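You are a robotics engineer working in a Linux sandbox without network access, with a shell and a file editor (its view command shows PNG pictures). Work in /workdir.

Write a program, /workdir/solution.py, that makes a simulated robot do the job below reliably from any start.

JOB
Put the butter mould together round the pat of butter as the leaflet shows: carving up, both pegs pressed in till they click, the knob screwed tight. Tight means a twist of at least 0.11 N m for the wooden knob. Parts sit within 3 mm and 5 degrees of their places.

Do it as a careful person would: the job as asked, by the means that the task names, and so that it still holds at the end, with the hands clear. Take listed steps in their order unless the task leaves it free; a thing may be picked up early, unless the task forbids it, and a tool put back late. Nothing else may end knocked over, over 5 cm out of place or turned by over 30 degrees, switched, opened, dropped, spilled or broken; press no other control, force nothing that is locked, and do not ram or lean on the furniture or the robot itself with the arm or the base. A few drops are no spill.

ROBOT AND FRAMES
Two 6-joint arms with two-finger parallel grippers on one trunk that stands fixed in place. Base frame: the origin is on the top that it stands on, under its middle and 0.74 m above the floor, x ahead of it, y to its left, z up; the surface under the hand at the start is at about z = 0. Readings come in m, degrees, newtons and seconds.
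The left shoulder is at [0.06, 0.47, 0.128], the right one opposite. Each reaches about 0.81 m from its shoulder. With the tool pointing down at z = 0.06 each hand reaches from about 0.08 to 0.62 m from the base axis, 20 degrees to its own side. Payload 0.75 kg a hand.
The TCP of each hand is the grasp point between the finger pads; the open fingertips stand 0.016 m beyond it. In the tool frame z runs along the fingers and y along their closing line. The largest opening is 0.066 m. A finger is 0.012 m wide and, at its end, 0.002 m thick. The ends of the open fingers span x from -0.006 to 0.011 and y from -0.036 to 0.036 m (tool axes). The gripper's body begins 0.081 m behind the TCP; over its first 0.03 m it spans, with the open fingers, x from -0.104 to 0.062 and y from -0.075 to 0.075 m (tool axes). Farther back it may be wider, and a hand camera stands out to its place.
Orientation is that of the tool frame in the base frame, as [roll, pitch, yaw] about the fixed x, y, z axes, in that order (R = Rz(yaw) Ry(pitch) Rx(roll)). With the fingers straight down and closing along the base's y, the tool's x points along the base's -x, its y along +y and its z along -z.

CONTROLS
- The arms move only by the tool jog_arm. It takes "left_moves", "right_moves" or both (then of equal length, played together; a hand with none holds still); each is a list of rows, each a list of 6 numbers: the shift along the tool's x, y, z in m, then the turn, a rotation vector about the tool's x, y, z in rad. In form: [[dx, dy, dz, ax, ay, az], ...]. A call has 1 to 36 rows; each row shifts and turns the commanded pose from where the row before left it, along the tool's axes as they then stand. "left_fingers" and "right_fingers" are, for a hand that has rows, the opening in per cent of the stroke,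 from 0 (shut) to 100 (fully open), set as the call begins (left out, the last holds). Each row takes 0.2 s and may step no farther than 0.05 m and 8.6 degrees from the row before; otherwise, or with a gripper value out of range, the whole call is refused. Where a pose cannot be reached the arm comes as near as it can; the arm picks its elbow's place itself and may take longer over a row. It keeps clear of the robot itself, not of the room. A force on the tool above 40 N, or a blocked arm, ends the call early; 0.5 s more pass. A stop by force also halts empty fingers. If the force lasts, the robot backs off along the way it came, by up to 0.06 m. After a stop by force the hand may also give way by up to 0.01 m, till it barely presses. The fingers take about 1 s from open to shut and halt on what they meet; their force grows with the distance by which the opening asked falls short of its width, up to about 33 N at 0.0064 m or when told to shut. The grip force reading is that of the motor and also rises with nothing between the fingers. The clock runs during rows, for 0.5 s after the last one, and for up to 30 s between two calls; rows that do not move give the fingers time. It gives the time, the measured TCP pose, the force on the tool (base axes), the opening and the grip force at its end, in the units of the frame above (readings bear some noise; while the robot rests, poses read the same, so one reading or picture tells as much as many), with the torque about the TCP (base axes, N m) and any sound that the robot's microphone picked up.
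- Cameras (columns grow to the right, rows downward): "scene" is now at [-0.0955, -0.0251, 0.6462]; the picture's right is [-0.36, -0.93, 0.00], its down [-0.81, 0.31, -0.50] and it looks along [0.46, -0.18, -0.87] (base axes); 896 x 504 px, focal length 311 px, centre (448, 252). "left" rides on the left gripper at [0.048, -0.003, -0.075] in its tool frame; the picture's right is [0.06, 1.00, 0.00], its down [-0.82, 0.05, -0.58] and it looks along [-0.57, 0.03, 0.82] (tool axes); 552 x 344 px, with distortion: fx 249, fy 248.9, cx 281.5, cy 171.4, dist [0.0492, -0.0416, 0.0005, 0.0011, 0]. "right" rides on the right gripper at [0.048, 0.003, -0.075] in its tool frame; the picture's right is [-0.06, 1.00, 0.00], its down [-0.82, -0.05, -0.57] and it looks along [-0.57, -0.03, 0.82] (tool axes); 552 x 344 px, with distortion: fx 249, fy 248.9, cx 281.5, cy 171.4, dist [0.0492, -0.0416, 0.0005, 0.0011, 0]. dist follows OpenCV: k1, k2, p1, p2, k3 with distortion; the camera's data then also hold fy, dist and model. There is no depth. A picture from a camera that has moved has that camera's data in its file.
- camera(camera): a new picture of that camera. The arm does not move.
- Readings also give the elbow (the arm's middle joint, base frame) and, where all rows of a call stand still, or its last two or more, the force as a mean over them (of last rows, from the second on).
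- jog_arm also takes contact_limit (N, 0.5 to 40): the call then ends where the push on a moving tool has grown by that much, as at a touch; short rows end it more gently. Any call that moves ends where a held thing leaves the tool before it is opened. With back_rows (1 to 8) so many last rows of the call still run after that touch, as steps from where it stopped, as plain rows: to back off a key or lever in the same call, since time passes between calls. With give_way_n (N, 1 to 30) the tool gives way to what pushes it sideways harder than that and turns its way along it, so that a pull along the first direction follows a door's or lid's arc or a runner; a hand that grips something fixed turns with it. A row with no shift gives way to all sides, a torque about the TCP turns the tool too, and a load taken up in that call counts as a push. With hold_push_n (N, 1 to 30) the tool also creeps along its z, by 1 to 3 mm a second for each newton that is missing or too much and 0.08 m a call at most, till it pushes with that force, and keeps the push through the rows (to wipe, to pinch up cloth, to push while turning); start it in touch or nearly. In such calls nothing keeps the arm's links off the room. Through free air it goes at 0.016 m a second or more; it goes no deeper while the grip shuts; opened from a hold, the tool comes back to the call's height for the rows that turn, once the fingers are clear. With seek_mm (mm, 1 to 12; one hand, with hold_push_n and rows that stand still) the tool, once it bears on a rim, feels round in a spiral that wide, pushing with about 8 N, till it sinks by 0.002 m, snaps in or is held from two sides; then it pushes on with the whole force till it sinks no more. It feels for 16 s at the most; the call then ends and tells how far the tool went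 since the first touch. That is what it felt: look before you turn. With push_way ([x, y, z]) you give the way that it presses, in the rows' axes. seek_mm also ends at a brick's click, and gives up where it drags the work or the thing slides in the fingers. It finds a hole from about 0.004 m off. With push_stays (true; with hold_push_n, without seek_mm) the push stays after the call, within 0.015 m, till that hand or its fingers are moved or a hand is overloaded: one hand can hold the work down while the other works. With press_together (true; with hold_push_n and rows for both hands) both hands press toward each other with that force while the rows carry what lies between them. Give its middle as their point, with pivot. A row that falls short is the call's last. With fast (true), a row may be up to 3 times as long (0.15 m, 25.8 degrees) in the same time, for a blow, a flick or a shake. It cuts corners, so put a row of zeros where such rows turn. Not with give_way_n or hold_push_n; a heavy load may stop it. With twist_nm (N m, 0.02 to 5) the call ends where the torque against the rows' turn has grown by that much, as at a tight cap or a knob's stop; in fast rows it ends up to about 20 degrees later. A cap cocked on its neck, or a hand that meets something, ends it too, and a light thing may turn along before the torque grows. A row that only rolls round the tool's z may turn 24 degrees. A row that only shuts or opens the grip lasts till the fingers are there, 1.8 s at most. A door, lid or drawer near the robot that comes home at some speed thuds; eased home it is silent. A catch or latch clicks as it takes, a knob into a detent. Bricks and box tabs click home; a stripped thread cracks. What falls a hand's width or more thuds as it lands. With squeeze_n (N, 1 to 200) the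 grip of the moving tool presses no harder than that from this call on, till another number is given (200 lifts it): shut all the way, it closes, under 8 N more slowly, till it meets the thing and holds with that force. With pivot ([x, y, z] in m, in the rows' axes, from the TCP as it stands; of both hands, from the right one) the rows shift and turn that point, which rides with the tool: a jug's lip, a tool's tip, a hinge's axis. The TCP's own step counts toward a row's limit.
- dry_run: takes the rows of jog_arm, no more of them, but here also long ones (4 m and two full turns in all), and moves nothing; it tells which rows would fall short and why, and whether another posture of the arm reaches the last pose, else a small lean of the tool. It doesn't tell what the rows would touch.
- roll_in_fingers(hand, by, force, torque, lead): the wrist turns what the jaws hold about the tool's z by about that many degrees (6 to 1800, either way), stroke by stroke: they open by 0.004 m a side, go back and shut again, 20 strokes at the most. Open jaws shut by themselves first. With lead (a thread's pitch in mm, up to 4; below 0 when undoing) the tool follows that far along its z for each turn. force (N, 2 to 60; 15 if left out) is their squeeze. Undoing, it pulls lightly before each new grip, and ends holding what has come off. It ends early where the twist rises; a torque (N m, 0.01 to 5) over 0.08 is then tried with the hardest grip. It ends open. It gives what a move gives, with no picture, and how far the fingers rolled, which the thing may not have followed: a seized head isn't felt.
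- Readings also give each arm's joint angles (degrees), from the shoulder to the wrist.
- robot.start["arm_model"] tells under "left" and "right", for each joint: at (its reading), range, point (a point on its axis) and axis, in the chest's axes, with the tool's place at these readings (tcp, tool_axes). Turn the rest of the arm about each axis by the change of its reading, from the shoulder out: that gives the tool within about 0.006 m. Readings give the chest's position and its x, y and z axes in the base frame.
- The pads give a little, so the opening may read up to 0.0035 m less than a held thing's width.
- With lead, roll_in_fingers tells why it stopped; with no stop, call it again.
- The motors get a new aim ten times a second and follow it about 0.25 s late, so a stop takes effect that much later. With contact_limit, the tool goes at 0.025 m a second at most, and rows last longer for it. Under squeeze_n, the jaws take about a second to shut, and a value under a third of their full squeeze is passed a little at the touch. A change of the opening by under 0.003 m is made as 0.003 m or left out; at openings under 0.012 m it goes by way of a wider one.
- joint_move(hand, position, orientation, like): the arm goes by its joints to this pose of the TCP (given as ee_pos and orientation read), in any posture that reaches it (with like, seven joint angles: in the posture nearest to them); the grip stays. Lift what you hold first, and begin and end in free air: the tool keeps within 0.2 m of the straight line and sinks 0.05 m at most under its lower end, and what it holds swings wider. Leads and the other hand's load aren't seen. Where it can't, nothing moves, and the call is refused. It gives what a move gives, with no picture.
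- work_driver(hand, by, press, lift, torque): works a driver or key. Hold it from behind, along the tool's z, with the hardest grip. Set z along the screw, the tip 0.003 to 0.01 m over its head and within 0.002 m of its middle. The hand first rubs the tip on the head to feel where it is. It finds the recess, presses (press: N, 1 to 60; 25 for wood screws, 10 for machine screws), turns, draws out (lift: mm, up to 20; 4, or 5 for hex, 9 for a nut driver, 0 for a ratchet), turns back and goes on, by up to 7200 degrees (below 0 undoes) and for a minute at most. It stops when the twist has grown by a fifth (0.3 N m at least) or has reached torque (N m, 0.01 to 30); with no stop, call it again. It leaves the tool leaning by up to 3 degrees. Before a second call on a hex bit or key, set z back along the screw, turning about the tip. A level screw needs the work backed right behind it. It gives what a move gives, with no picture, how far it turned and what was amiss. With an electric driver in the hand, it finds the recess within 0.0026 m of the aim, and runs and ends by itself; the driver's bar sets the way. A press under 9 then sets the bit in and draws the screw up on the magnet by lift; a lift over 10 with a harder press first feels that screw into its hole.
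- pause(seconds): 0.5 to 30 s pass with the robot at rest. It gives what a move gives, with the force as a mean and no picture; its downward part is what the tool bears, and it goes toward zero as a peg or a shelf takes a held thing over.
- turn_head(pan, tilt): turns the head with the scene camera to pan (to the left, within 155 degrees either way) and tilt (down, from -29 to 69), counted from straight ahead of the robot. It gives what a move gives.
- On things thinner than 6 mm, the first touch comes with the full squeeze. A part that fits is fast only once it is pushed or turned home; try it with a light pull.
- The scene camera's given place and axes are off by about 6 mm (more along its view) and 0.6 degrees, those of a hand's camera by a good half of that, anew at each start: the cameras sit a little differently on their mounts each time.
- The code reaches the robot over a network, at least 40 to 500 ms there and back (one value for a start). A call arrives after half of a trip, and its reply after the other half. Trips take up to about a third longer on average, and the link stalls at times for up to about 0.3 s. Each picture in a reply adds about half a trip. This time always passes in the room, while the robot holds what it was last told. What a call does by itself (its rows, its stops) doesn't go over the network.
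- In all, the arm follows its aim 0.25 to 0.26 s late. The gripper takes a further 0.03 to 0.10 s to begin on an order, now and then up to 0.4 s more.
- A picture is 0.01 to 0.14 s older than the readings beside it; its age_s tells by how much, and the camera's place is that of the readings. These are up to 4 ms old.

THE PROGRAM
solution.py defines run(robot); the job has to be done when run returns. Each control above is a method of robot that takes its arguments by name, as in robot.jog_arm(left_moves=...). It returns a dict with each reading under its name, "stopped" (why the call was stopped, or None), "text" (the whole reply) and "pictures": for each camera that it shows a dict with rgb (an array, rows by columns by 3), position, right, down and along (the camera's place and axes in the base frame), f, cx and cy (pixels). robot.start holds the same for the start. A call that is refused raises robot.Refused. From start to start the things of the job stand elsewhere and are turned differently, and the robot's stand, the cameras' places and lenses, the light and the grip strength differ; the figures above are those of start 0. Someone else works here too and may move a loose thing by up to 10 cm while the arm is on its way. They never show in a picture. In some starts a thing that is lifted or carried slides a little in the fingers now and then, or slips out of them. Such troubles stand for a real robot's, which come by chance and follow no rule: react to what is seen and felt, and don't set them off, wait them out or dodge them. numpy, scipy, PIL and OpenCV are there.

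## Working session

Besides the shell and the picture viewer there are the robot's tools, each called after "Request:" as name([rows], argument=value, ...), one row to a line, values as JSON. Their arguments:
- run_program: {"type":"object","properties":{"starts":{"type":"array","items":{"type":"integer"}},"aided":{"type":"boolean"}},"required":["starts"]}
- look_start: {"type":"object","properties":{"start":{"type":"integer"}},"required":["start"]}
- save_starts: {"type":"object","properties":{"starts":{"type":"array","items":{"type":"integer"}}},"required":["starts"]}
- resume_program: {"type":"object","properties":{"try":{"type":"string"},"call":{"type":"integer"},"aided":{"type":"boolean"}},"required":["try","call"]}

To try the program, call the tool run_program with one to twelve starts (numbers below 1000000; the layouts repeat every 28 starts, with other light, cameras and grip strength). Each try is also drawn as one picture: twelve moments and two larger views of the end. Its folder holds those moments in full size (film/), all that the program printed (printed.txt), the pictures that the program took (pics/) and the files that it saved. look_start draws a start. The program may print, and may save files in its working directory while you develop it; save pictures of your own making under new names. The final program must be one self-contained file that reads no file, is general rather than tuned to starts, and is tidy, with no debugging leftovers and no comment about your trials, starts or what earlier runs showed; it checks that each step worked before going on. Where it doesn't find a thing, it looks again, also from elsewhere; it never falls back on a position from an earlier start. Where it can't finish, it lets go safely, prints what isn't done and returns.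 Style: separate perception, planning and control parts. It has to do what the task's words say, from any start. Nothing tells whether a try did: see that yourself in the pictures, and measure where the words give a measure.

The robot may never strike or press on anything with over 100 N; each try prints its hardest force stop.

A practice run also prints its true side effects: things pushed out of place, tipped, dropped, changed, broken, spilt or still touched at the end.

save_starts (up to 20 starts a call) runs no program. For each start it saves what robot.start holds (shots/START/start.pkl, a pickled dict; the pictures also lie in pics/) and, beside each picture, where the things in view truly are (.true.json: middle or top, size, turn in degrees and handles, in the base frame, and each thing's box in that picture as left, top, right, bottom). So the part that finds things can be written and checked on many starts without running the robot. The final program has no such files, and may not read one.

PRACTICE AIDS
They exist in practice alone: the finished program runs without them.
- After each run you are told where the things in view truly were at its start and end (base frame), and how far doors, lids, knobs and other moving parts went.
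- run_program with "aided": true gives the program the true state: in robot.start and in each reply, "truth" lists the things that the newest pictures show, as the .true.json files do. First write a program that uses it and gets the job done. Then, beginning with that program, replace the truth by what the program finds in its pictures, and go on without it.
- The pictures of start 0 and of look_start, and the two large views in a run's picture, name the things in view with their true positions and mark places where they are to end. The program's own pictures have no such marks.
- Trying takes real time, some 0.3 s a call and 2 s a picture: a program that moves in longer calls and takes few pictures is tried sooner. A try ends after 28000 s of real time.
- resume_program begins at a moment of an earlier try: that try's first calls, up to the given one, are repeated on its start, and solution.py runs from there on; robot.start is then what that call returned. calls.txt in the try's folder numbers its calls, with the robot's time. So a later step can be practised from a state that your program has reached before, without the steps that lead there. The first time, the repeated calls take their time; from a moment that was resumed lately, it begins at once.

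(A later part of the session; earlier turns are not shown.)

Request:
run_program(starts=[140,143,145,181,183,187,188,189,190,191,192,193])

```text
start 140: the program ran to its end; ended at 1840 s after 913 calls; force stops 0; side effects: none; picture: runs/066_start140/film.png
truly, at the start (base frame, m): butter mould base middle [0.315, -0.06, 0.022], turned -90.0 degrees; carved print block middle [0.235, 0.264, 0.018], turned 169.0 degrees; butter pat middle [0.385, 0.116, 0.034], turned 1.0 degrees; grooved side board middle [0.423, -0.295, 0.052], turned -90.0 degrees; grooved side board middle [0.487, -0.295, 0.052], turned -90.0 degrees; end board middle [0.295, -0.221, 0.043], turned -90.0 degrees; end board middle [0.295, -0.269, 0.043], turned -90.0 degrees; clamp yoke middle [0.19, -0.256, 0.023], turned 128.0 degrees; clamp yoke middle [0.272, -0.431, 0.029], turned 172.0 degrees; press plate middle [0.48, 0.14, 0.022], turned -90.0 degrees; locking peg middle [0.465, -0.032, 0.06], turned -90.0 degrees; locking peg middle [0.465, -0.088, 0.06], turned -90.0 degrees; wooden knob middle [0.401, 0.306, 0.028], turned -9.0 degrees; work board middle [0.38, -0.06, 0.024], turned -90.0 degrees; butter mould leaflet middle [0.645, 0.21, 0.133], turned -90.0 degrees
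truly, at the end (base frame, m): butter mould base middle [0.31, -0.055, 0.022], turned -92.0 degrees; grooved side board middle [0.274, -0.054, 0.058], turned -93.0 degrees; grooved side board middle [0.346, -0.057, 0.058], turned 87.0 degrees; end board middle [0.307, -0.11, 0.063], turned -92.0 degrees; end board middle [0.312, -0.001, 0.063], turned 88.0 degrees; clamp yoke middle [0.307, -0.128, 0.083], turned 87.0 degrees; clamp yoke middle [0.314, 0.018, 0.083], turned 87.0 degrees; press plate middle [0.31, -0.056, 0.09], turned -94.0 degrees; locking peg middle [0.313, 0.018, 0.068], turned -40.0 degrees; locking peg middle [0.307, -0.128, 0.068], turned -80.0 degrees; wooden knob middle [0.31, -0.056, 0.11], turned -175.0 degrees
Mishap: dropped on purpose.
Mishap: the fingers did not close on the end as they should.
Mishap: the end cannot be passed on.
Mishap: dropped on purpose.
Mishap: dropped on purpose.
Mishap: the plate had fallen on the mould, and has been pushed in.
ALL DONE
[last call 913 real 2096]

start 143: the program ran to its end; ended at 1912 s after 879 calls; force stops 0; side effects: none; picture: runs/066_start143/film.png
truly, at the start (base frame, m): butter mould base middle [0.31, 0.021, 0.022], turned -90.0 degrees; carved print block middle [0.179, 0.133, 0.013], turned 8.0 degrees; butter pat middle [0.376, 0.221, 0.034], turned -90.0 degrees; grooved side board middle [0.417, -0.214, 0.052], turned -90.0 degrees; grooved side board middle [0.481, -0.214, 0.052], turned -90.0 degrees; end board middle [0.289, -0.14, 0.043], turned -90.0 degrees; end board middle [0.289, -0.188, 0.043], turned -90.0 degrees; clamp yoke middle [0.236, -0.385, 0.017], turned -121.0 degrees; clamp yoke middle [0.195, -0.191, 0.017], turned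 164.0 degrees; press plate middle [0.48, 0.107, 0.022], turned -4.0 degrees; locking peg middle [0.46, 0.049, 0.06], turned -90.0 degrees; locking peg middle [0.46, -0.007, 0.06], turned -90.0 degrees; wooden knob middle [0.44, 0.308, 0.028], turned 132.0 degrees; work board middle [0.375, 0.021, 0.024], turned -90.0 degrees; butter mould leaflet middle [0.654, 0.274, 0.133], turned -90.0 degrees
truly, at the end (base frame, m): butter mould base middle [0.309, 0.022, 0.022], turned -90.0 degrees; grooved side board middle [0.272, 0.023, 0.058], turned -91.0 degrees; grooved side board middle [0.345, 0.022, 0.058], turned 89.0 degrees; end board middle [0.309, 0.077, 0.063], turned 89.0 degrees; end board middle [0.307, -0.032, 0.063], turned -91.0 degrees; clamp yoke middle [0.31, 0.095, 0.083], turned 89.0 degrees; clamp yoke middle [0.307, -0.05, 0.083], turned 89.0 degrees; press plate middle [0.308, 0.023, 0.09], turned 88.0 degrees; locking peg middle [0.309, 0.096, 0.068], turned -104.0 degrees; locking peg middle [0.308, -0.05, 0.068], turned -126.0 degrees; wooden knob middle [0.308, 0.023, 0.11], turned 38.0 degrees; butter mould leaflet middle [0.654, 0.274, 0.133], turned -90.0 degrees
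Mishap: the left arm was stopped: stopped in row 8 (left hand): the held thing left the tool; the commanded pose is now the measured one.
Mishap: dropped on purpose.
Mishap: dropped on purpose.
Mishap: the plate had fallen on the mould, and has been pushed in.
ALL DONE
[last call 879 real 2088]

start 145: the program ran to its end; ended at 1695 s after 788 calls; force stops 0; side effects: none; picture: runs/066_start145/film.png
truly, at the start (base frame, m): butter mould base middle [0.315, -0.01, 0.022], turned -90.0 degrees; carved print block middle [0.217, 0.21, 0.017], turned -18.0 degrees; butter pat middle [0.397, 0.163, 0.034], turned 74.0 degrees; grooved side board middle [0.423, -0.245, 0.052], turned -90.0 degrees; grooved side board middle [0.487, -0.245, 0.052], turned -90.0 degrees; end board middle [0.295, -0.171, 0.043], turned -90.0 degrees; end board middle [0.295, -0.219, 0.043], turned -90.0 degrees; clamp yoke middle [0.3, -0.29, 0.029], turned -90.0 degrees; clamp yoke middle [0.185, -0.152, 0.017], turned 15.0 degrees; press plate middle [0.48, 0.19, 0.022], turned -90.0 degrees; locking peg middle [0.465, 0.018, 0.06], turned -90.0 degrees; locking peg middle [0.465, -0.038, 0.06], turned -90.0 degrees; wooden knob middle [0.428, 0.356, 0.028], turned 117.0 degrees; work board middle [0.38, -0.01, 0.024], turned -90.0 degrees; butter mould leaflet middle [0.645, 0.259, 0.133], turned -90.0 degrees
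truly, at the end (base frame, m): butter mould base middle [0.314, -0.009, 0.022], turned -90.0 degrees; grooved side board middle [0.278, -0.009, 0.058], turned -91.0 degrees; grooved side board middle [0.351, -0.01, 0.058], turned 89.0 degrees; end board middle [0.315, 0.045, 0.063], turned 89.0 degrees; end board middle [0.314, -0.063, 0.063], turned -91.0 degrees; clamp yoke middle [0.313, -0.082, 0.083], turned -91.0 degrees; clamp yoke middle [0.315, 0.064, 0.083], turned 89.0 degrees; press plate middle [0.314, -0.009, 0.09], turned -92.0 degrees; locking peg middle [0.315, 0.064, 0.068], turned -81.0 degrees; locking peg middle [0.314, -0.082, 0.068], turned -98.0 degrees; wooden knob middle [0.314, -0.009, 0.11], turned 14.0 degrees; butter mould leaflet middle [0.645, 0.259, 0.133], turned -90.0 degrees
Mishap: dropped on purpose.
Mishap: dropped on purpose.
Mishap: the plate had fallen on the mould, and has been pushed in.
ALL DONE
[last call 788 real 1871]

start 181: the program ran to its end; ended at 1771 s after 904 calls; force stops 0; side effects: none; picture: runs/066_start181/film.png
truly, at the start (base frame, m): butter mould base middle [0.315, 0.003, 0.022], turned 1.0 degrees; carved print block middle [0.212, 0.2, 0.016], turned -166.0 degrees; butter pat middle [0.343, 0.12, 0.033], turned 5.0 degrees; grooved side board middle [0.423, -0.245, 0.052], turned -90.0 degrees; grooved side board middle [0.487, -0.245, 0.052], turned -90.0 degrees; end board middle [0.295, -0.171, 0.043], turned -90.0 degrees; end board middle [0.295, -0.219, 0.043], turned -90.0 degrees; clamp yoke middle [0.221, -0.369, 0.023], turned -12.0 degrees; clamp yoke middle [0.184, -0.177, 0.023], turned -111.0 degrees; press plate middle [0.48, 0.19, 0.022],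 turned -90.0 degrees; locking peg middle [0.465, 0.018, 0.06], turned -90.0 degrees; locking peg middle [0.465, -0.038, 0.06], turned -90.0 degrees; wooden knob middle [0.307, 0.252, 0.028], turned -147.0 degrees; work board middle [0.38, -0.01, 0.024], turned -90.0 degrees; butter mould leaflet middle [0.645, 0.26, 0.133], turned -90.0 degrees
truly, at the end (base frame, m): butter mould base middle [0.314, 0.003, 0.022], turned 1.0 degrees; butter pat middle [0.314, 0.002, 0.06], turned 1.0 degrees; grooved side board middle [0.314, 0.039, 0.058], turned -180.0 degrees; grooved side board middle [0.314, -0.033, 0.058], turned 0.0 degrees; end board middle [0.368, 0.004, 0.063], turned 0.0 degrees; end board middle [0.26, 0.003, 0.063], turned 0.0 degrees; clamp yoke middle [0.387, 0.004, 0.083], turned -180.0 degrees; clamp yoke middle [0.241, 0.003, 0.083], turned -180.0 degrees; press plate middle [0.314, 0.003, 0.09], turned -1.0 degrees; locking peg middle [0.387, 0.004, 0.068], turned -89.0 degrees; locking peg middle [0.241, 0.003, 0.068], turned -68.0 degrees; wooden knob middle [0.314, 0.003, 0.11], turned 109.0 degrees; butter mould leaflet middle [0.645, 0.26, 0.133], turned -90.0 degrees
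Mishap: dropped on purpose.
Mishap: dropped on purpose.
Mishap: dropped on purpose.
Mishap: the plate had fallen on the mould, and has been pushed in.
ALL DONE
[last call 904 real 1998]

start 183: the program ran to its end; ended at 1677 s after 785 calls; force stops 0; side effects: none; picture: runs/066_start183/film.png
truly, at the start (base frame, m): butter mould base middle [0.31, -0.045, 0.022], turned -90.0 degrees; carved print block middle [0.233, 0.231, 0.018], turned -121.0 degrees; butter pat middle [0.377, 0.155, 0.034], turned -90.0 degrees; grooved side board middle [0.417, -0.28, 0.052], turned -90.0 degrees; grooved side board middle [0.481, -0.281, 0.052], turned -90.0 degrees; end board middle [0.29, -0.206, 0.043], turned -90.0 degrees; end board middle [0.289, -0.254, 0.043], turned -90.0 degrees; clamp yoke middle [0.195, -0.366, 0.023], turned -115.0 degrees; clamp yoke middle [0.169, -0.111, 0.008], turned -48.0 degrees; press plate middle [0.473, 0.119, 0.022], turned 127.0 degrees; locking peg middle [0.461, -0.018, 0.06], turned -90.0 degrees; locking peg middle [0.46, -0.074, 0.06], turned -90.0 degrees; wooden knob middle [0.337, 0.245, 0.028], turned -94.0 degrees; work board middle [0.375, -0.045, 0.024], turned -90.0 degrees; butter mould leaflet middle [0.645, 0.21, 0.133], turned -90.0 degrees
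truly, at the end (base frame, m): butter mould base middle [0.309, -0.043, 0.022], turned -90.0 degrees; grooved side board middle [0.273, -0.042, 0.058], turned -91.0 degrees; grooved side board middle [0.345, -0.043, 0.058], turned 89.0 degrees; end board middle [0.31, 0.011, 0.063], turned -91.0 degrees; end board middle [0.308, -0.097, 0.063], turned -91.0 degrees; clamp yoke middle [0.308, -0.116, 0.083], turned -91.0 degrees; clamp yoke middle [0.31, 0.03, 0.083], turned 89.0 degrees; press plate middle [0.309, -0.043, 0.09], turned -92.0 degrees; locking peg middle [0.31, 0.03, 0.068], turned -99.0 degrees; locking peg middle [0.308, -0.116, 0.068], turned -79.0 degrees; wooden knob middle [0.309, -0.043, 0.11], turned 97.0 degrees
Mishap: dropped on purpose.
Mishap: dropped on purpose.
Mishap: the plate had fallen on the mould, and has been pushed in.
ALL DONE
[last call 785 real 1890]

start 187: the program ran to its end; ended at 2123 s after 1031 calls; force stops 0; side effects: none; picture: runs/066_start187/film.png
truly, at the start (base frame, m): butter mould base middle [0.265, -0.06, 0.022], turned -90.0 degrees; carved print block middle [0.119, 0.071, 0.006], turned 3.0 degrees; butter pat middle [0.334, 0.159, 0.034], turned 180.0 degrees; grooved side board middle [0.373, -0.295, 0.052], turned -90.0 degrees; grooved side board middle [0.437, -0.295, 0.052], turned -90.0 degrees; end board middle [0.245, -0.221, 0.043], turned -90.0 degrees; end board middle [0.245, -0.269, 0.043], turned -90.0 degrees; clamp yoke middle [0.229, -0.434, 0.029], turned 102.0 degrees; clamp yoke middle [0.143, -0.323, 0.017], turned 153.0 degrees; press plate middle [0.403, 0.065, 0.022], turned 32.0 degrees; locking peg middle [0.415, -0.032, 0.06], turned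 -90.0 degrees; locking peg middle [0.415, -0.088, 0.06], turned -90.0 degrees; wooden knob middle [0.367, 0.314, 0.028], turned 160.0 degrees; work board middle [0.33, -0.06, 0.024], turned -90.0 degrees; butter mould leaflet middle [0.595, 0.21, 0.133], turned -90.0 degrees
truly, at the end (base frame, m): butter mould base middle [0.266, -0.059, 0.022], turned -90.0 degrees; grooved side board middle [0.229, -0.059, 0.058], turned -91.0 degrees; grooved side board middle [0.302, -0.06, 0.058], turned 89.0 degrees; end board middle [0.266, -0.005, 0.063], turned -90.0 degrees; end board middle [0.265, -0.114, 0.063], turned -90.0 degrees; clamp yoke middle [0.265, -0.132, 0.083], turned 89.0 degrees; clamp yoke middle [0.266, 0.013, 0.083], turned 89.0 degrees; press plate middle [0.266, -0.06, 0.09], turned 88.0 degrees; locking peg middle [0.266, 0.013, 0.068], turned -79.0 degrees; locking peg middle [0.265, -0.133, 0.068], turned -118.0 degrees; wooden knob middle [0.266, -0.06, 0.11], turned 25.0 degrees; butter mould leaflet middle [0.595, 0.21, 0.133], turned -90.0 degrees
Mishap: dropped on purpose.
Mishap: dropped on purpose.
Mishap: the end cannot be passed on.
Mishap: the end does not sit in its place.
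Mishap: dropped on purpose.
Mishap: dropped on purpose.
Mishap: the plate had fallen on the mould, and has been pushed in.
ALL DONE
[last call 1031 real 2384]

start 188: the program ran to its end; ended at 1916 s after 949 calls; force stops 0; side effects: none; picture: runs/066_start188/film.png
truly, at the start (base frame, m): butter mould base middle [0.286, -0.052, 0.022], turned -48.0 degrees; carved print block middle [0.246, 0.267, 0.018], turned -70.0 degrees; butter pat middle [0.366, 0.125, 0.034], turned -92.0 degrees; grooved side board middle [0.396, -0.312, 0.052], turned -92.0 degrees; grooved side board middle [0.46, -0.314, 0.052], turned -92.0 degrees; end board middle [0.27, -0.234, 0.043], turned -92.0 degrees; end board middle [0.269, -0.282, 0.043], turned -92.0 degrees; clamp yoke middle [0.147, -0.302, 0.008], turned -48.0 degrees; clamp yoke middle [0.225, -0.459, 0.023], turned -165.0 degrees; press plate middle [0.463, 0.136, 0.022], turned -151.0 degrees; locking peg middle [0.446, -0.05, 0.06], turned -92.0 degrees; locking peg middle [0.444, -0.106, 0.06], turned -92.0 degrees; wooden knob middle [0.335, 0.313, 0.028], turned -165.0 degrees; work board middle [0.36, -0.075, 0.024], turned -92.0 degrees; butter mould leaflet middle [0.645, 0.21, 0.133], turned -90.0 degrees
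truly, at the end (base frame, m): butter mould base middle [0.285, -0.049, 0.022], turned -49.0 degrees; grooved side board middle [0.258, -0.072, 0.058], turned -49.0 degrees; grooved side board middle [0.312, -0.025, 0.058], turned 131.0 degrees; end board middle [0.32, -0.09, 0.063], turned -49.0 degrees; end board middle [0.249, -0.007, 0.063], turned -49.0 degrees; clamp yoke middle [0.237, 0.007, 0.083], turned 131.0 degrees; clamp yoke middle [0.333, -0.104, 0.083], turned -49.0 degrees; press plate middle [0.285, -0.049, 0.09], turned 130.0 degrees; locking peg middle [0.237, 0.006, 0.068], turned -77.0 degrees; locking peg middle [0.333, -0.104, 0.068], turned -118.0 degrees; wooden knob middle [0.285, -0.049, 0.11], turned 33.0 degrees
Mishap: the side does not sit in its place.
Mishap: dropped on purpose.
Mishap: dropped on purpose.
Mishap: dropped on purpose.
Mishap: the plate had fallen on the mould, and has been pushed in.
ALL DONE
[last call 949 real 2287]

start 189: the program ran to its end; ended at 2508 s after 1074 calls; force stops 0; side effects: none; picture: runs/066_start189/film.png
truly, at the start (base frame, m): butter mould base middle [0.265, -0.01, 0.022], turned -90.0 degrees; carved print block middle [0.1, 0.004, 0.006], turned 99.0 degrees; butter pat middle [0.301, 0.176, 0.034], turned -107.0 degrees; grooved side board middle [0.373, -0.245, 0.052], turned -90.0 degrees; grooved side board middle [0.437, -0.245, 0.052], turned -90.0 degrees; end board middle [0.245, -0.171, 0.043], turned -90.0 degrees; end board middle [0.245, -0.219, 0.043], turned -90.0 degrees; clamp yoke middle [0.25, -0.344, 0.029], turned -44.0 degrees; clamp yoke middle [0.174, -0.382, 0.023], turned -169.0 degrees; press plate middle [0.434, 0.121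, 0.022], turned 119.0 degrees; locking peg middle [0.415, 0.018, 0.06], turned -90.0 degrees; locking peg middle [0.415, -0.038, 0.06], turned -90.0 degrees; wooden knob middle [0.339, 0.366, 0.028], turned -52.0 degrees; work board middle [0.33, -0.01, 0.024], turned -90.0 degrees; butter mould leaflet middle [0.595, 0.26, 0.133], turned -90.0 degrees
truly, at the end (base frame, m): butter mould base middle [0.268, -0.004, 0.022], turned -90.0 degrees; grooved side board middle [0.232, -0.004, 0.058], turned -90.0 degrees; grooved side board middle [0.304, -0.004, 0.058], turned 90.0 degrees; end board middle [0.269, 0.051, 0.063], turned -90.0 degrees; end board middle [0.268, -0.058, 0.063], turned -90.0 degrees; clamp yoke middle [0.267, -0.077, 0.083], turned -90.0 degrees; clamp yoke middle [0.268, 0.069, 0.083], turned -90.0 degrees; press plate middle [0.268, -0.004, 0.09], turned 88.0 degrees; locking peg middle [0.268, 0.069, 0.068], turned -101.0 degrees; locking peg middle [0.268, -0.077, 0.068], turned -79.0 degrees; wooden knob middle [0.268, -0.004, 0.11], turned -172.0 degrees; butter mould leaflet middle [0.595, 0.26, 0.133], turned -90.0 degrees
Mishap: dropped on purpose.
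Mishap: dropped on purpose.
Mishap: dropped on purpose.
Mishap: dropped on purpose.
Mishap: dropped on purpose.
Mishap: dropped on purpose.
Mishap: the plate had fallen on the mould, and has been pushed in.
ALL DONE
[last call 1074 real 2540]

start 190: the program ran to its end; ended at 2013 s after 1025 calls; force stops 0; side effects: none; picture: runs/066_start190/film.png
truly, at the start (base frame, m): butter mould base middle [0.312, -0.037, 0.022], turned 93.0 degrees; carved print block middle [0.201, 0.162, 0.012], turned -91.0 degrees; butter pat middle [0.364, 0.155, 0.034], turned -68.0 degrees; grooved side board middle [0.423, -0.295, 0.052], turned -90.0 degrees; grooved side board middle [0.487, -0.295, 0.052], turned -90.0 degrees; end board middle [0.295, -0.221, 0.043], turned -90.0 degrees; end board middle [0.295, -0.269, 0.043], turned -90.0 degrees; clamp yoke middle [0.202, -0.217, 0.017], turned 164.0 degrees; clamp yoke middle [0.214, -0.451, 0.008], turned -158.0 degrees; press plate middle [0.48, 0.14, 0.022], turned -90.0 degrees; locking peg middle [0.465, -0.032, 0.06], turned -90.0 degrees; locking peg middle [0.465, -0.088, 0.06], turned -90.0 degrees; wooden knob middle [0.306, 0.327, 0.028], turned 86.0 degrees; work board middle [0.38, -0.06, 0.024], turned -90.0 degrees; butter mould leaflet middle [0.645, 0.21, 0.133], turned -90.0 degrees
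truly, at the end (base frame, m): butter mould base middle [0.314, -0.036, 0.022], turned 93.0 degrees; carved print block middle [0.314, -0.036, 0.034], turned -87.0 degrees; butter pat middle [0.315, -0.036, 0.06], turned -87.0 degrees; grooved side board middle [0.278, -0.038, 0.058], turned -87.0 degrees; grooved side board middle [0.352, -0.034, 0.058], turned 93.0 degrees; end board middle [0.14, 0.001, 0.031], turned -91.0 degrees; end board middle [0.325, -0.125, 0.059], turned 4.0 degrees; clamp yoke middle [0.202, -0.217, 0.017], turned 164.0 degrees; clamp yoke middle [0.214, -0.451, 0.008], turned -158.0 degrees; press plate middle [0.48, 0.14, 0.022], turned -90.0 degrees; locking peg middle [0.465, -0.032, 0.06], turned -90.0 degrees; locking peg middle [0.465, -0.088, 0.06], turned -90.0 degrees; wooden knob middle [0.306, 0.327, 0.028], turned 86.0 degrees; work board middle [0.38, -0.06, 0.024], turned -90.0 degrees; butter mould leaflet middle [0.645, 0.21, 0.133], turned -90.0 degrees
Mishap: dropped on purpose.
Mishap: something is in the way of the left arm.
Mishap: dropped on purpose.
Mishap: the side has been knocked out of its place.
Mishap: the side does not sit in its place.
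Mishap: the side finds no way in.
Mishap: the side does not sit in its place.
Mishap: the side does not sit in its place.
Mishap: the side finds no way in.
Mishap: the side does not sit in its place.
Mishap: the side does not sit in its place.
EXC Trouble('too many mishaps') ['persist:2772']
[last call 1025 real 2396]

start 191: the program ran to its end; ended at 2225 s after 1002 calls; force stops 0; side effects: none; picture: runs/066_start191/film.png
truly, at the start (base frame, m): butter mould base middle [0.306, -0.104, 0.022], turned 169.0 degrees; carved print block middle [0.254, 0.173, 0.018], turned -46.0 degrees; butter pat middle [0.38, 0.14, 0.034], turned -90.0 degrees; grooved side board middle [0.423, -0.295, 0.052], turned -90.0 degrees; grooved side board middle [0.487, -0.295, 0.052], turned -90.0 degrees; end board middle [0.295, -0.221, 0.043], turned -90.0 degrees; end board middle [0.295, -0.269, 0.043], turned -90.0 degrees; clamp yoke middle [0.224, -0.368, 0.023], turned -72.0 degrees; clamp yoke middle [0.279, -0.477, 0.023], turned 163.0 degrees; press plate middle [0.484, 0.09, 0.022], turned -101.0 degrees; locking peg middle [0.465, -0.032, 0.06], turned -90.0 degrees; locking peg middle [0.465, -0.088, 0.06], turned -90.0 degrees; wooden knob middle [0.318, 0.347, 0.028], turned 161.0 degrees; work board middle [0.38, -0.06, 0.024], turned -90.0 degrees; butter mould leaflet middle [0.645, 0.21, 0.133], turned -90.0 degrees
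truly, at the end (base frame, m): butter mould base middle [0.304, -0.104, 0.022], turned 169.0 degrees; grooved side board middle [0.312, -0.069, 0.058], turned 168.0 degrees; grooved side board middle [0.297, -0.14, 0.058], turned -12.0 degrees; end board middle [0.358, -0.116, 0.063], turned -12.0 degrees; end board middle [0.251, -0.093, 0.063], turned -12.0 degrees; clamp yoke middle [0.233, -0.089, 0.083], turned -12.0 degrees; clamp yoke middle [0.376, -0.12, 0.083], turned -12.0 degrees; press plate middle [0.304, -0.104, 0.09], turned 167.0 degrees; locking peg middle [0.375, -0.119, 0.068], turned -80.0 degrees; locking peg middle [0.233, -0.09, 0.068], turned -14.0 degrees; wooden knob middle [0.304, -0.104, 0.11], turned -9.0 degrees
Mishap: the left arm was stopped: stopped in row 7 (left hand): the held thing left the tool; the commanded pose is now the measured one.
Mishap: the right arm was stopped: stopped in row 6 (right hand): the held thing left the tool; the commanded pose is now the measured one.
Mishap: dropped on purpose.
Mishap: dropped on purpose.
Mishap: the left arm was stopped: stopped in row 5 (left hand): the held thing left the tool; the commanded pose is now the measured one.
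Mishap: dropped on purpose.
Mishap: the plate had fallen on the mould, and has been pushed in.
ALL DONE
[last call 1002 real 2335]

start 192: the program ran to its end; ended at 2635 s after 1387 calls; force stops 0; side effects: none; picture: runs/066_start192/film.png
truly, at the start (base frame, m): butter mould base middle [0.315, 0.09, 0.022], turned -90.0 degrees; carved print block middle [0.217, 0.341, 0.016], turned -107.0 degrees; butter pat middle [0.528, 0.037, 0.032], turned 80.0 degrees; grooved side board middle [0.423, -0.145, 0.052], turned -90.0 degrees; grooved side board middle [0.487, -0.145, 0.052], turned -90.0 degrees; end board middle [0.295, -0.071, 0.043], turned -90.0 degrees; end board middle [0.295, -0.119, 0.043], turned -90.0 degrees; clamp yoke middle [0.191, 0.006, 0.017], turned 172.0 degrees; clamp yoke middle [0.28, -0.351, 0.008], turned 94.0 degrees; press plate middle [0.48, 0.29, 0.022], turned -90.0 degrees; locking peg middle [0.465, 0.118, 0.06], turned -90.0 degrees; locking peg middle [0.465, 0.062, 0.06], turned -90.0 degrees; wooden knob middle [0.358, 0.481, 0.028], turned 157.0 degrees; work board middle [0.38, 0.09, 0.024], turned -90.0 degrees; butter mould leaflet middle [0.645, 0.36, 0.133], turned -90.0 degrees
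truly, at the end (base frame, m): butter mould base middle [0.314, 0.088, 0.022], turned -90.0 degrees; butter pat middle [0.316, 0.086, 0.06], turned 90.0 degrees; grooved side board middle [0.278, 0.089, 0.058], turned -91.0 degrees; grooved side board middle [0.351, 0.088, 0.058], turned 89.0 degrees; end board middle [0.313, 0.143, 0.067], turned 89.0 degrees; end board middle [0.314, 0.034, 0.063], turned -91.0 degrees; clamp yoke middle [0.316, 0.161, 0.083], turned -91.0 degrees; clamp yoke middle [0.313, 0.016, 0.083], turned 89.0 degrees; press plate middle [0.315, 0.089, 0.09], turned -92.0 degrees; locking peg middle [0.315, 0.162, 0.068], turned -141.0 degrees; locking peg middle [0.314, 0.016, 0.068], turned -122.0 degrees; wooden knob middle [0.315, 0.089, 0.11], turned 58.0 degrees; butter mould leaflet middle [0.645, 0.36, 0.133], turned -90.0 degrees
Mishap: the butter does not sit in its place.
Mishap: dropped on purpose.
Mishap: the end is nowhere to be seen.
Mishap: the end is nowhere to be seen.
Mishap: the end does not sit in its place.
Mishap: the end does not sit in its place.
Mishap: the end finds no way in.
Mishap: the end does not sit in its place.
Mishap: the end does not sit in its place.
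Mishap: dropped on purpose.
Mishap: the plate had fallen on the mould, and has been pushed in.
ALL DONE
[last call 1387 real 2915]

start 193: the program ran to its end; ended at 1791 s after 876 calls; force stops 0; side effects: none; picture: runs/066_start193/film.png
truly, at the start (base frame, m): butter mould base middle [0.265, -0.01, 0.022], turned -90.0 degrees; carved print block middle [0.155, 0.061, 0.013], turned -86.0 degrees; butter pat middle [0.33, 0.19, 0.034], turned -90.0 degrees; grooved side board middle [0.373, -0.245, 0.052], turned -90.0 degrees; grooved side board middle [0.437, -0.245, 0.052], turned -90.0 degrees; end board middle [0.245, -0.171, 0.043], turned -90.0 degrees; end board middle [0.245, -0.219, 0.043], turned -90.0 degrees; clamp yoke middle [0.164, -0.277, 0.023], turned 102.0 degrees; clamp yoke middle [0.206, -0.38, 0.029], turned -176.0 degrees; press plate middle [0.43, 0.19, 0.022], turned -90.0 degrees; locking peg middle [0.415, 0.018, 0.06], turned -90.0 degrees; locking peg middle [0.415, -0.038, 0.06], turned -90.0 degrees; wooden knob middle [0.363, 0.298, 0.028], turned 180.0 degrees; work board middle [0.33, -0.01, 0.024], turned -90.0 degrees; butter mould leaflet middle [0.602, 0.265, 0.133], turned -90.0 degrees
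truly, at the end (base frame, m): butter mould base middle [0.266, -0.008, 0.022], turned -90.0 degrees; grooved side board middle [0.23, -0.008, 0.058], turned -91.0 degrees; grooved side board middle [0.303, -0.009, 0.058], turned 89.0 degrees; end board middle [0.268, 0.046, 0.063], turned -91.0 degrees; end board middle [0.266, -0.063, 0.063], turned -91.0 degrees; clamp yoke middle [0.265, -0.081, 0.083], turned 89.0 degrees; clamp yoke middle [0.268, 0.065, 0.083], turned -91.0 degrees; press plate middle [0.266, -0.008, 0.09], turned -92.0 degrees; locking peg middle [0.267, 0.065, 0.068], turned -101.0 degrees; locking peg middle [0.266, -0.081, 0.068], turned -79.0 degrees; wooden knob middle [0.266, -0.008, 0.11], turned 63.0 degrees; butter mould leaflet middle [0.602, 0.265, 0.133], turned -90.0 degrees
Mishap: dropped on purpose.
Mishap: the butter is not where it was.
Mishap: dropped on purpose.
Mishap: dropped on purpose.
Mishap: the plate had fallen on the mould, and has been pushed in.
ALL DONE
[last call 876 real 2074]
```

```bash
cd /workdir && grep -E "MISHAP|EVENT|SEATED|ROUTE|FOUND|DROPPED|\[ck" runs/066_start192/dbg.txt | cut -c1-220
```

```text
44 [ck cal call 44 t=105 real 180 robot 50 cpu 30]
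46 ROUTE block 2.19 left -0.98 False
81 SEATED block [ 0.64 -0.28 -0.15  0.02  0.02 -0.02] [0.65 0.3  0.18]
81 [ck s1 call 81 t=166 real 252 robot 92 cpu 40]
87 ROUTE butter 23.22 right -0.77 False
90 ROUTE butter 11.77 right -0.77 False
121 SEATED butter [ 2.98  0.6   0.09  0.14 -0.01 -0.59] [3.26 1.09 0.16]
125 SEATED butter [ 2.78  0.65 -0.08  0.01 -0.21 -0.51] [3.02 1.07 0.25]
125 MISHAP the butter does not sit in its place
134 ROUTE butter 0.3 left -1.00 False
162 SEATED butter [0.39 1.36 0.04 0.09 0.03 0.15] [0.46 1.48 0.11]
162 [ck s2 call 162 t=310 real 427 robot 177 cpu 67]
168 ROUTE side 1.24 right -0.94 False
251 SEATED side [ 0.14  0.17 -0.22  0.01 -0.03 -0.29] [0.17 0.63 0.27]
251 [ck s3 call 251 t=444 real 598 robot 283 cpu 87]
257 ROUTE side 21.87 right -0.64 left -0.98 False
311 SEATED side [-0.25  0.34 -0.67  0.33  0.33 -0.05] [0.26 0.42 1.23]
311 [ck s4 call 311 t=552 real 709 robot 356 cpu 100]
317 ROUTE end 1.16 right -0.98 False
352 SEATED end [ 0.17 -0.3  -0.49  0.54 -0.01 -0.13] [0.25 0.32 0.82]
352 [ck s5 call 352 t=624 real 793 robot 410 cpu 112]
358 ROUTE end 2.56 left -0.87 False
383 DROPPED end [303.02 166.17 180.31]
383 MISHAP dropped on purpose
413 FOUND end 0.3 [283.41 175.35 119.82] [0.1  0.68 0.72]
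413 MISHAP the end is nowhere to be seen
438 FOUND end 0.37 [283.56 172.54 121.81] [0.22 0.7  0.68]
438 MISHAP the end is nowhere to be seen
461 FOUND end 0.62 [331.88 168.01 124.89] [-0.48  0.53  0.7 ]
461 ROUTE end 0.86 left -1.00 False
482 SEATED end [-0.37  1.48  0.43  0.41  0.3   0.1 ] [0.43 1.49 0.7 ]
558 SEATED end [ 0.7  -4.14  7.09 -0.32 -0.73 -0.79] [1.18 4.2  7.33]
562 SEATED end [ 0.62  1.03  7.25  0.42 -1.45 -0.78] [1.09 1.09 7.61]
562 MISHAP the end does not sit in its place
572 ROUTE end 0.61 left -1.00 False
635 SEATED end [-0.14  2.93  6.    1.27 -1.27 -0.54] [0.46 2.98 6.86]
639 SEATED end [-1.47  2.62  7.82  1.38 -0.13  1.28] [2.24 2.72 8.65]
639 MISHAP the end does not sit in its place
649 ROUTE end 0.61 left -1.00 False
744 MISHAP the end finds no way in
747 ROUTE end 0.65 left -0.95 False
758 SEATED end [ 0.14 -1.25 -0.1  -0.09 -1.31  0.24] [0.29 1.27 0.25]
781 SEATED end [ 0.27  2.07  3.31 -0.5  -0.02 -0.17] [0.37 2.08 3.61]
787 SEATED end [-4.    3.78 -3.4   0.89 -0.4  -0.12] [4.07 3.8  3.96]
787 MISHAP the end does not sit in its place
797 SEATED end [ 0.56  0.62  1.13 -0.55 -0.15  0.49] [0.85 0.66 1.47]
801 ROUTE end 4.95 left -1.00 False
893 SEATED end [ 0.22 -1.35  7.57  0.36  1.58 -1.61] [1.2  1.47 7.88]
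897 SEATED end [ 0.44  0.32  6.22 -0.28 -0.76 -1.23] [1.18 0.41 6.44]
897 MISHAP the end does not sit in its place
906 ROUTE end 0.6 left -1.00 False
956 SEATED end [ 1.8   5.29  6.59  1.25 -1.05  0.83] [2.3  5.36 7.42]
960 SEATED end [-1.23  6.41  0.82  0.5   0.9   1.11] [1.9 6.5 1.2]
960 [ck s6 call 960 t=1804 real 2187 robot 1272 cpu 333]
966 ROUTE yoke 1.8 left -1.00 False
1012 SEATED yoke [ 0.54 -0.11 -0.93 -0.19  0.22  0.19] [0.72 0.13 1.14]
1012 [ck s7 call 1012 t=1891 real 2269 robot 1336 cpu 350]
1018 ROUTE yoke 20.95 right 0.00 left -0.98 False
1086 SEATED yoke [ 0.12  0.26  0.33  0.21 -0.59  0.37] [0.46 0.31 0.6 ]
1086 [ck s8 call 1086 t=2021 real 2387 robot 1436 cpu 368]
1093 ROUTE peg 0.47 left -0.98 False
1136 EVENT jog_arm None snap
1139 SEATED peg [ 1.04  1.24  1.29 -0.41  0.6   0.05] [1.05 1.25 1.39]
1139 [ck s9 call 1139 t=2118 real 2466 robot 1506 cpu 378]
1145 ROUTE peg 0.78 left -0.94 False
1191 EVENT jog_arm None snap
1194 SEATED peg [ 1.15  1.48  0.87 -0.93  0.07  0.19] [1.18 1.52 1.04]
1194 [ck s10 call 1194 t=2209 real 2555 robot 1585 cpu 387]
1200 ROUTE plate 3.37 left -1.00 False
1223 DROPPED plate [302.98  88.31 125.58]
1223 MISHAP dropped on purpose
1262 SEATED plate [-3.56  1.51  9.58  0.61  1.19 -0.31] [ 3.74  1.77 10.91]
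1266 SEATED plate [ 0.98  1.26  7.08 -0.07 -0.15 -0.19] [1.08 1.43 7.24]
1266 MISHAP the plate had fallen on the mould, and has been pushed in
1272 ROUTE knob 0.13 left -1.00 False
1370 EVENT jog_arm stopped in row 3 (left hand): the torque grew by the amount asked; the commanded pose is now the measured one None
1382 SEATED knob [ 1.    1.01 -0.91 -0.63 -0.56  0.94] [1.3  1.31 1.13]
1382 [ck s11 call 1382 t=2622 real 2909 robot 1906 cpu 421]
1387 [ck last call 1387 t=2635 real 2915 robot 1911 cpu 422]
```

```bash
cd /workdir && grep -E "MISHAP|EVENT|SEATED|ROUTE|FOUND|DROPPED|\[ck" runs/066_start190/dbg.txt | cut -c1-220
```

```text
47 [ck cal call 47 t=114 real 198 robot 55 cpu 31]
49 ROUTE block 1.69 left -0.98 False
88 SEATED block [-0.65 -0.01 -0.1   0.02 -0.12 -0.05] [0.67 0.06 0.21]
88 [ck s1 call 88 t=180 real 272 robot 101 cpu 40]
95 ROUTE butter 0.4 left -0.98 False
125 SEATED butter [-0.15  0.72  0.23  0.24 -0.06 -0.01] [0.16 0.73 0.39]
125 [ck s2 call 125 t=252 real 347 robot 146 cpu 48]
132 ROUTE side 0.7 right -1.00 False
171 SEATED side [-0.45  0.34 -0.37  0.01  0.05  0.09] [0.46 0.48 0.45]
171 [ck s3 call 171 t=334 real 438 robot 199 cpu 60]
177 ROUTE side 1.47 right -0.98 False
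201 DROPPED side [372.22 -30.3  123.17]
201 MISHAP dropped on purpose
230 FOUND side 0.81 [427.78 -26.18  18.54] [-0.02  0.94 -0.35]
230 ROUTE side 24.05 left 0.00 right -0.98 False
242 MISHAP something is in the way of the left arm
249 ROUTE side 24.44 right 0.00 left -0.94 False
252 ROUTE side 25.27 left 0.00 right -0.94 False
293 SEATED side [-0.41 -0.29 -0.54 -0.16  0.18 -0.03] [0.42 0.33 0.84]
318 SEATED side [ 0.06 -0.35 -0.17  0.16 -0.2  -0.05] [0.06 0.44 0.5 ]
318 [ck s4 call 318 t=652 real 811 robot 382 cpu 129]
324 ROUTE end 0.6 right -1.00 False
346 DROPPED end [ 322.24 -105.67  174.84]
346 MISHAP dropped on purpose
376 FOUND end 0.8 [ 304.62 -115.72  119.28] [ 0.33 -0.67  0.66]
376 ROUTE end 0.86 right -0.98 False
398 SEATED side [ 0.24  3.79 -1.03 -3.78  0.46  0.08] [0.25 3.9  2.16]
402 SEATED side [ 0.62  3.32 -1.71 -3.87  0.84 -0.31] [0.66 3.85 3.42]
410 MISHAP the side has been knocked out of its place
436 FOUND side 0.78 [276.53 -38.62  94.26] [0.   0.07 1.  ]
455 FOUND end 0.79 [145.3    1.13  62.14] [-0.  0.  1.]
455 ROUTE side 0.7 right -1.00 False
491 SEATED side [ 0.8   3.75 -4.08 -3.57 -0.15 -0.13] [0.81 3.96 4.7 ]
495 SEATED side [ 0.21  4.46 -5.01 -3.56 -0.   -0.05] [0.22 4.55 5.39]
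495 MISHAP the side does not sit in its place
504 ROUTE side 4.44 right -1.00 False
603 MISHAP the side finds no way in
607 ROUTE side 0.91 right -0.90 False
617 SEATED side [-0.62 -1.79  0.35  0.84  1.    0.51] [0.69 2.6  2.01]
682 SEATED side [ 0.55  3.84 -1.86 -3.07  0.74  0.33] [0.6  4.33 3.36]
686 SEATED side [-0.24  4.82 -3.66 -3.18  0.43  0.19] [0.26 5.11 4.67]
686 MISHAP the side does not sit in its place
695 ROUTE side 4.86 right -1.00 False
732 SEATED side [-0.7   4.4  -4.8  -3.51  0.08  0.1 ] [0.71 4.56 5.3 ]
736 SEATED side [-0.52  4.4  -4.83 -3.6  -0.   -0.06] [0.53 4.51 5.21]
736 MISHAP the side does not sit in its place
749 SEATED side [ 0.11 -0.55 -0.97  0.35 -0.54  0.26] [0.14 0.96 1.86]
753 ROUTE side 4.52 right -0.98 False
853 MISHAP the side finds no way in
857 ROUTE side 0.44 right -1.00 False
867 SEATED side [-0.96 -1.69  0.1   0.52  1.47  0.05] [1.   1.78 2.46]
947 SEATED side [ 1.21  3.29 -4.44 -3.36  0.08  0.07] [1.22 3.4  4.92]
951 SEATED side [ 0.3   4.4  -5.34 -3.61 -0.06 -0.14] [0.31 4.62 5.82]
951 MISHAP the side does not sit in its place
960 ROUTE side 4.88 right -0.97 False
1021 SEATED side [ 0.37  3.57 -2.24 -3.19  0.63  0.02] [0.38 3.58 3.56]
1025 SEATED side [-0.36  4.44 -3.91 -3.18  0.36 -0.09] [0.37 4.61 4.8 ]
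1025 MISHAP the side does not sit in its place
1025 [ck last call 1025 t=2012 real 2396 robot 1323 cpu 416]
```

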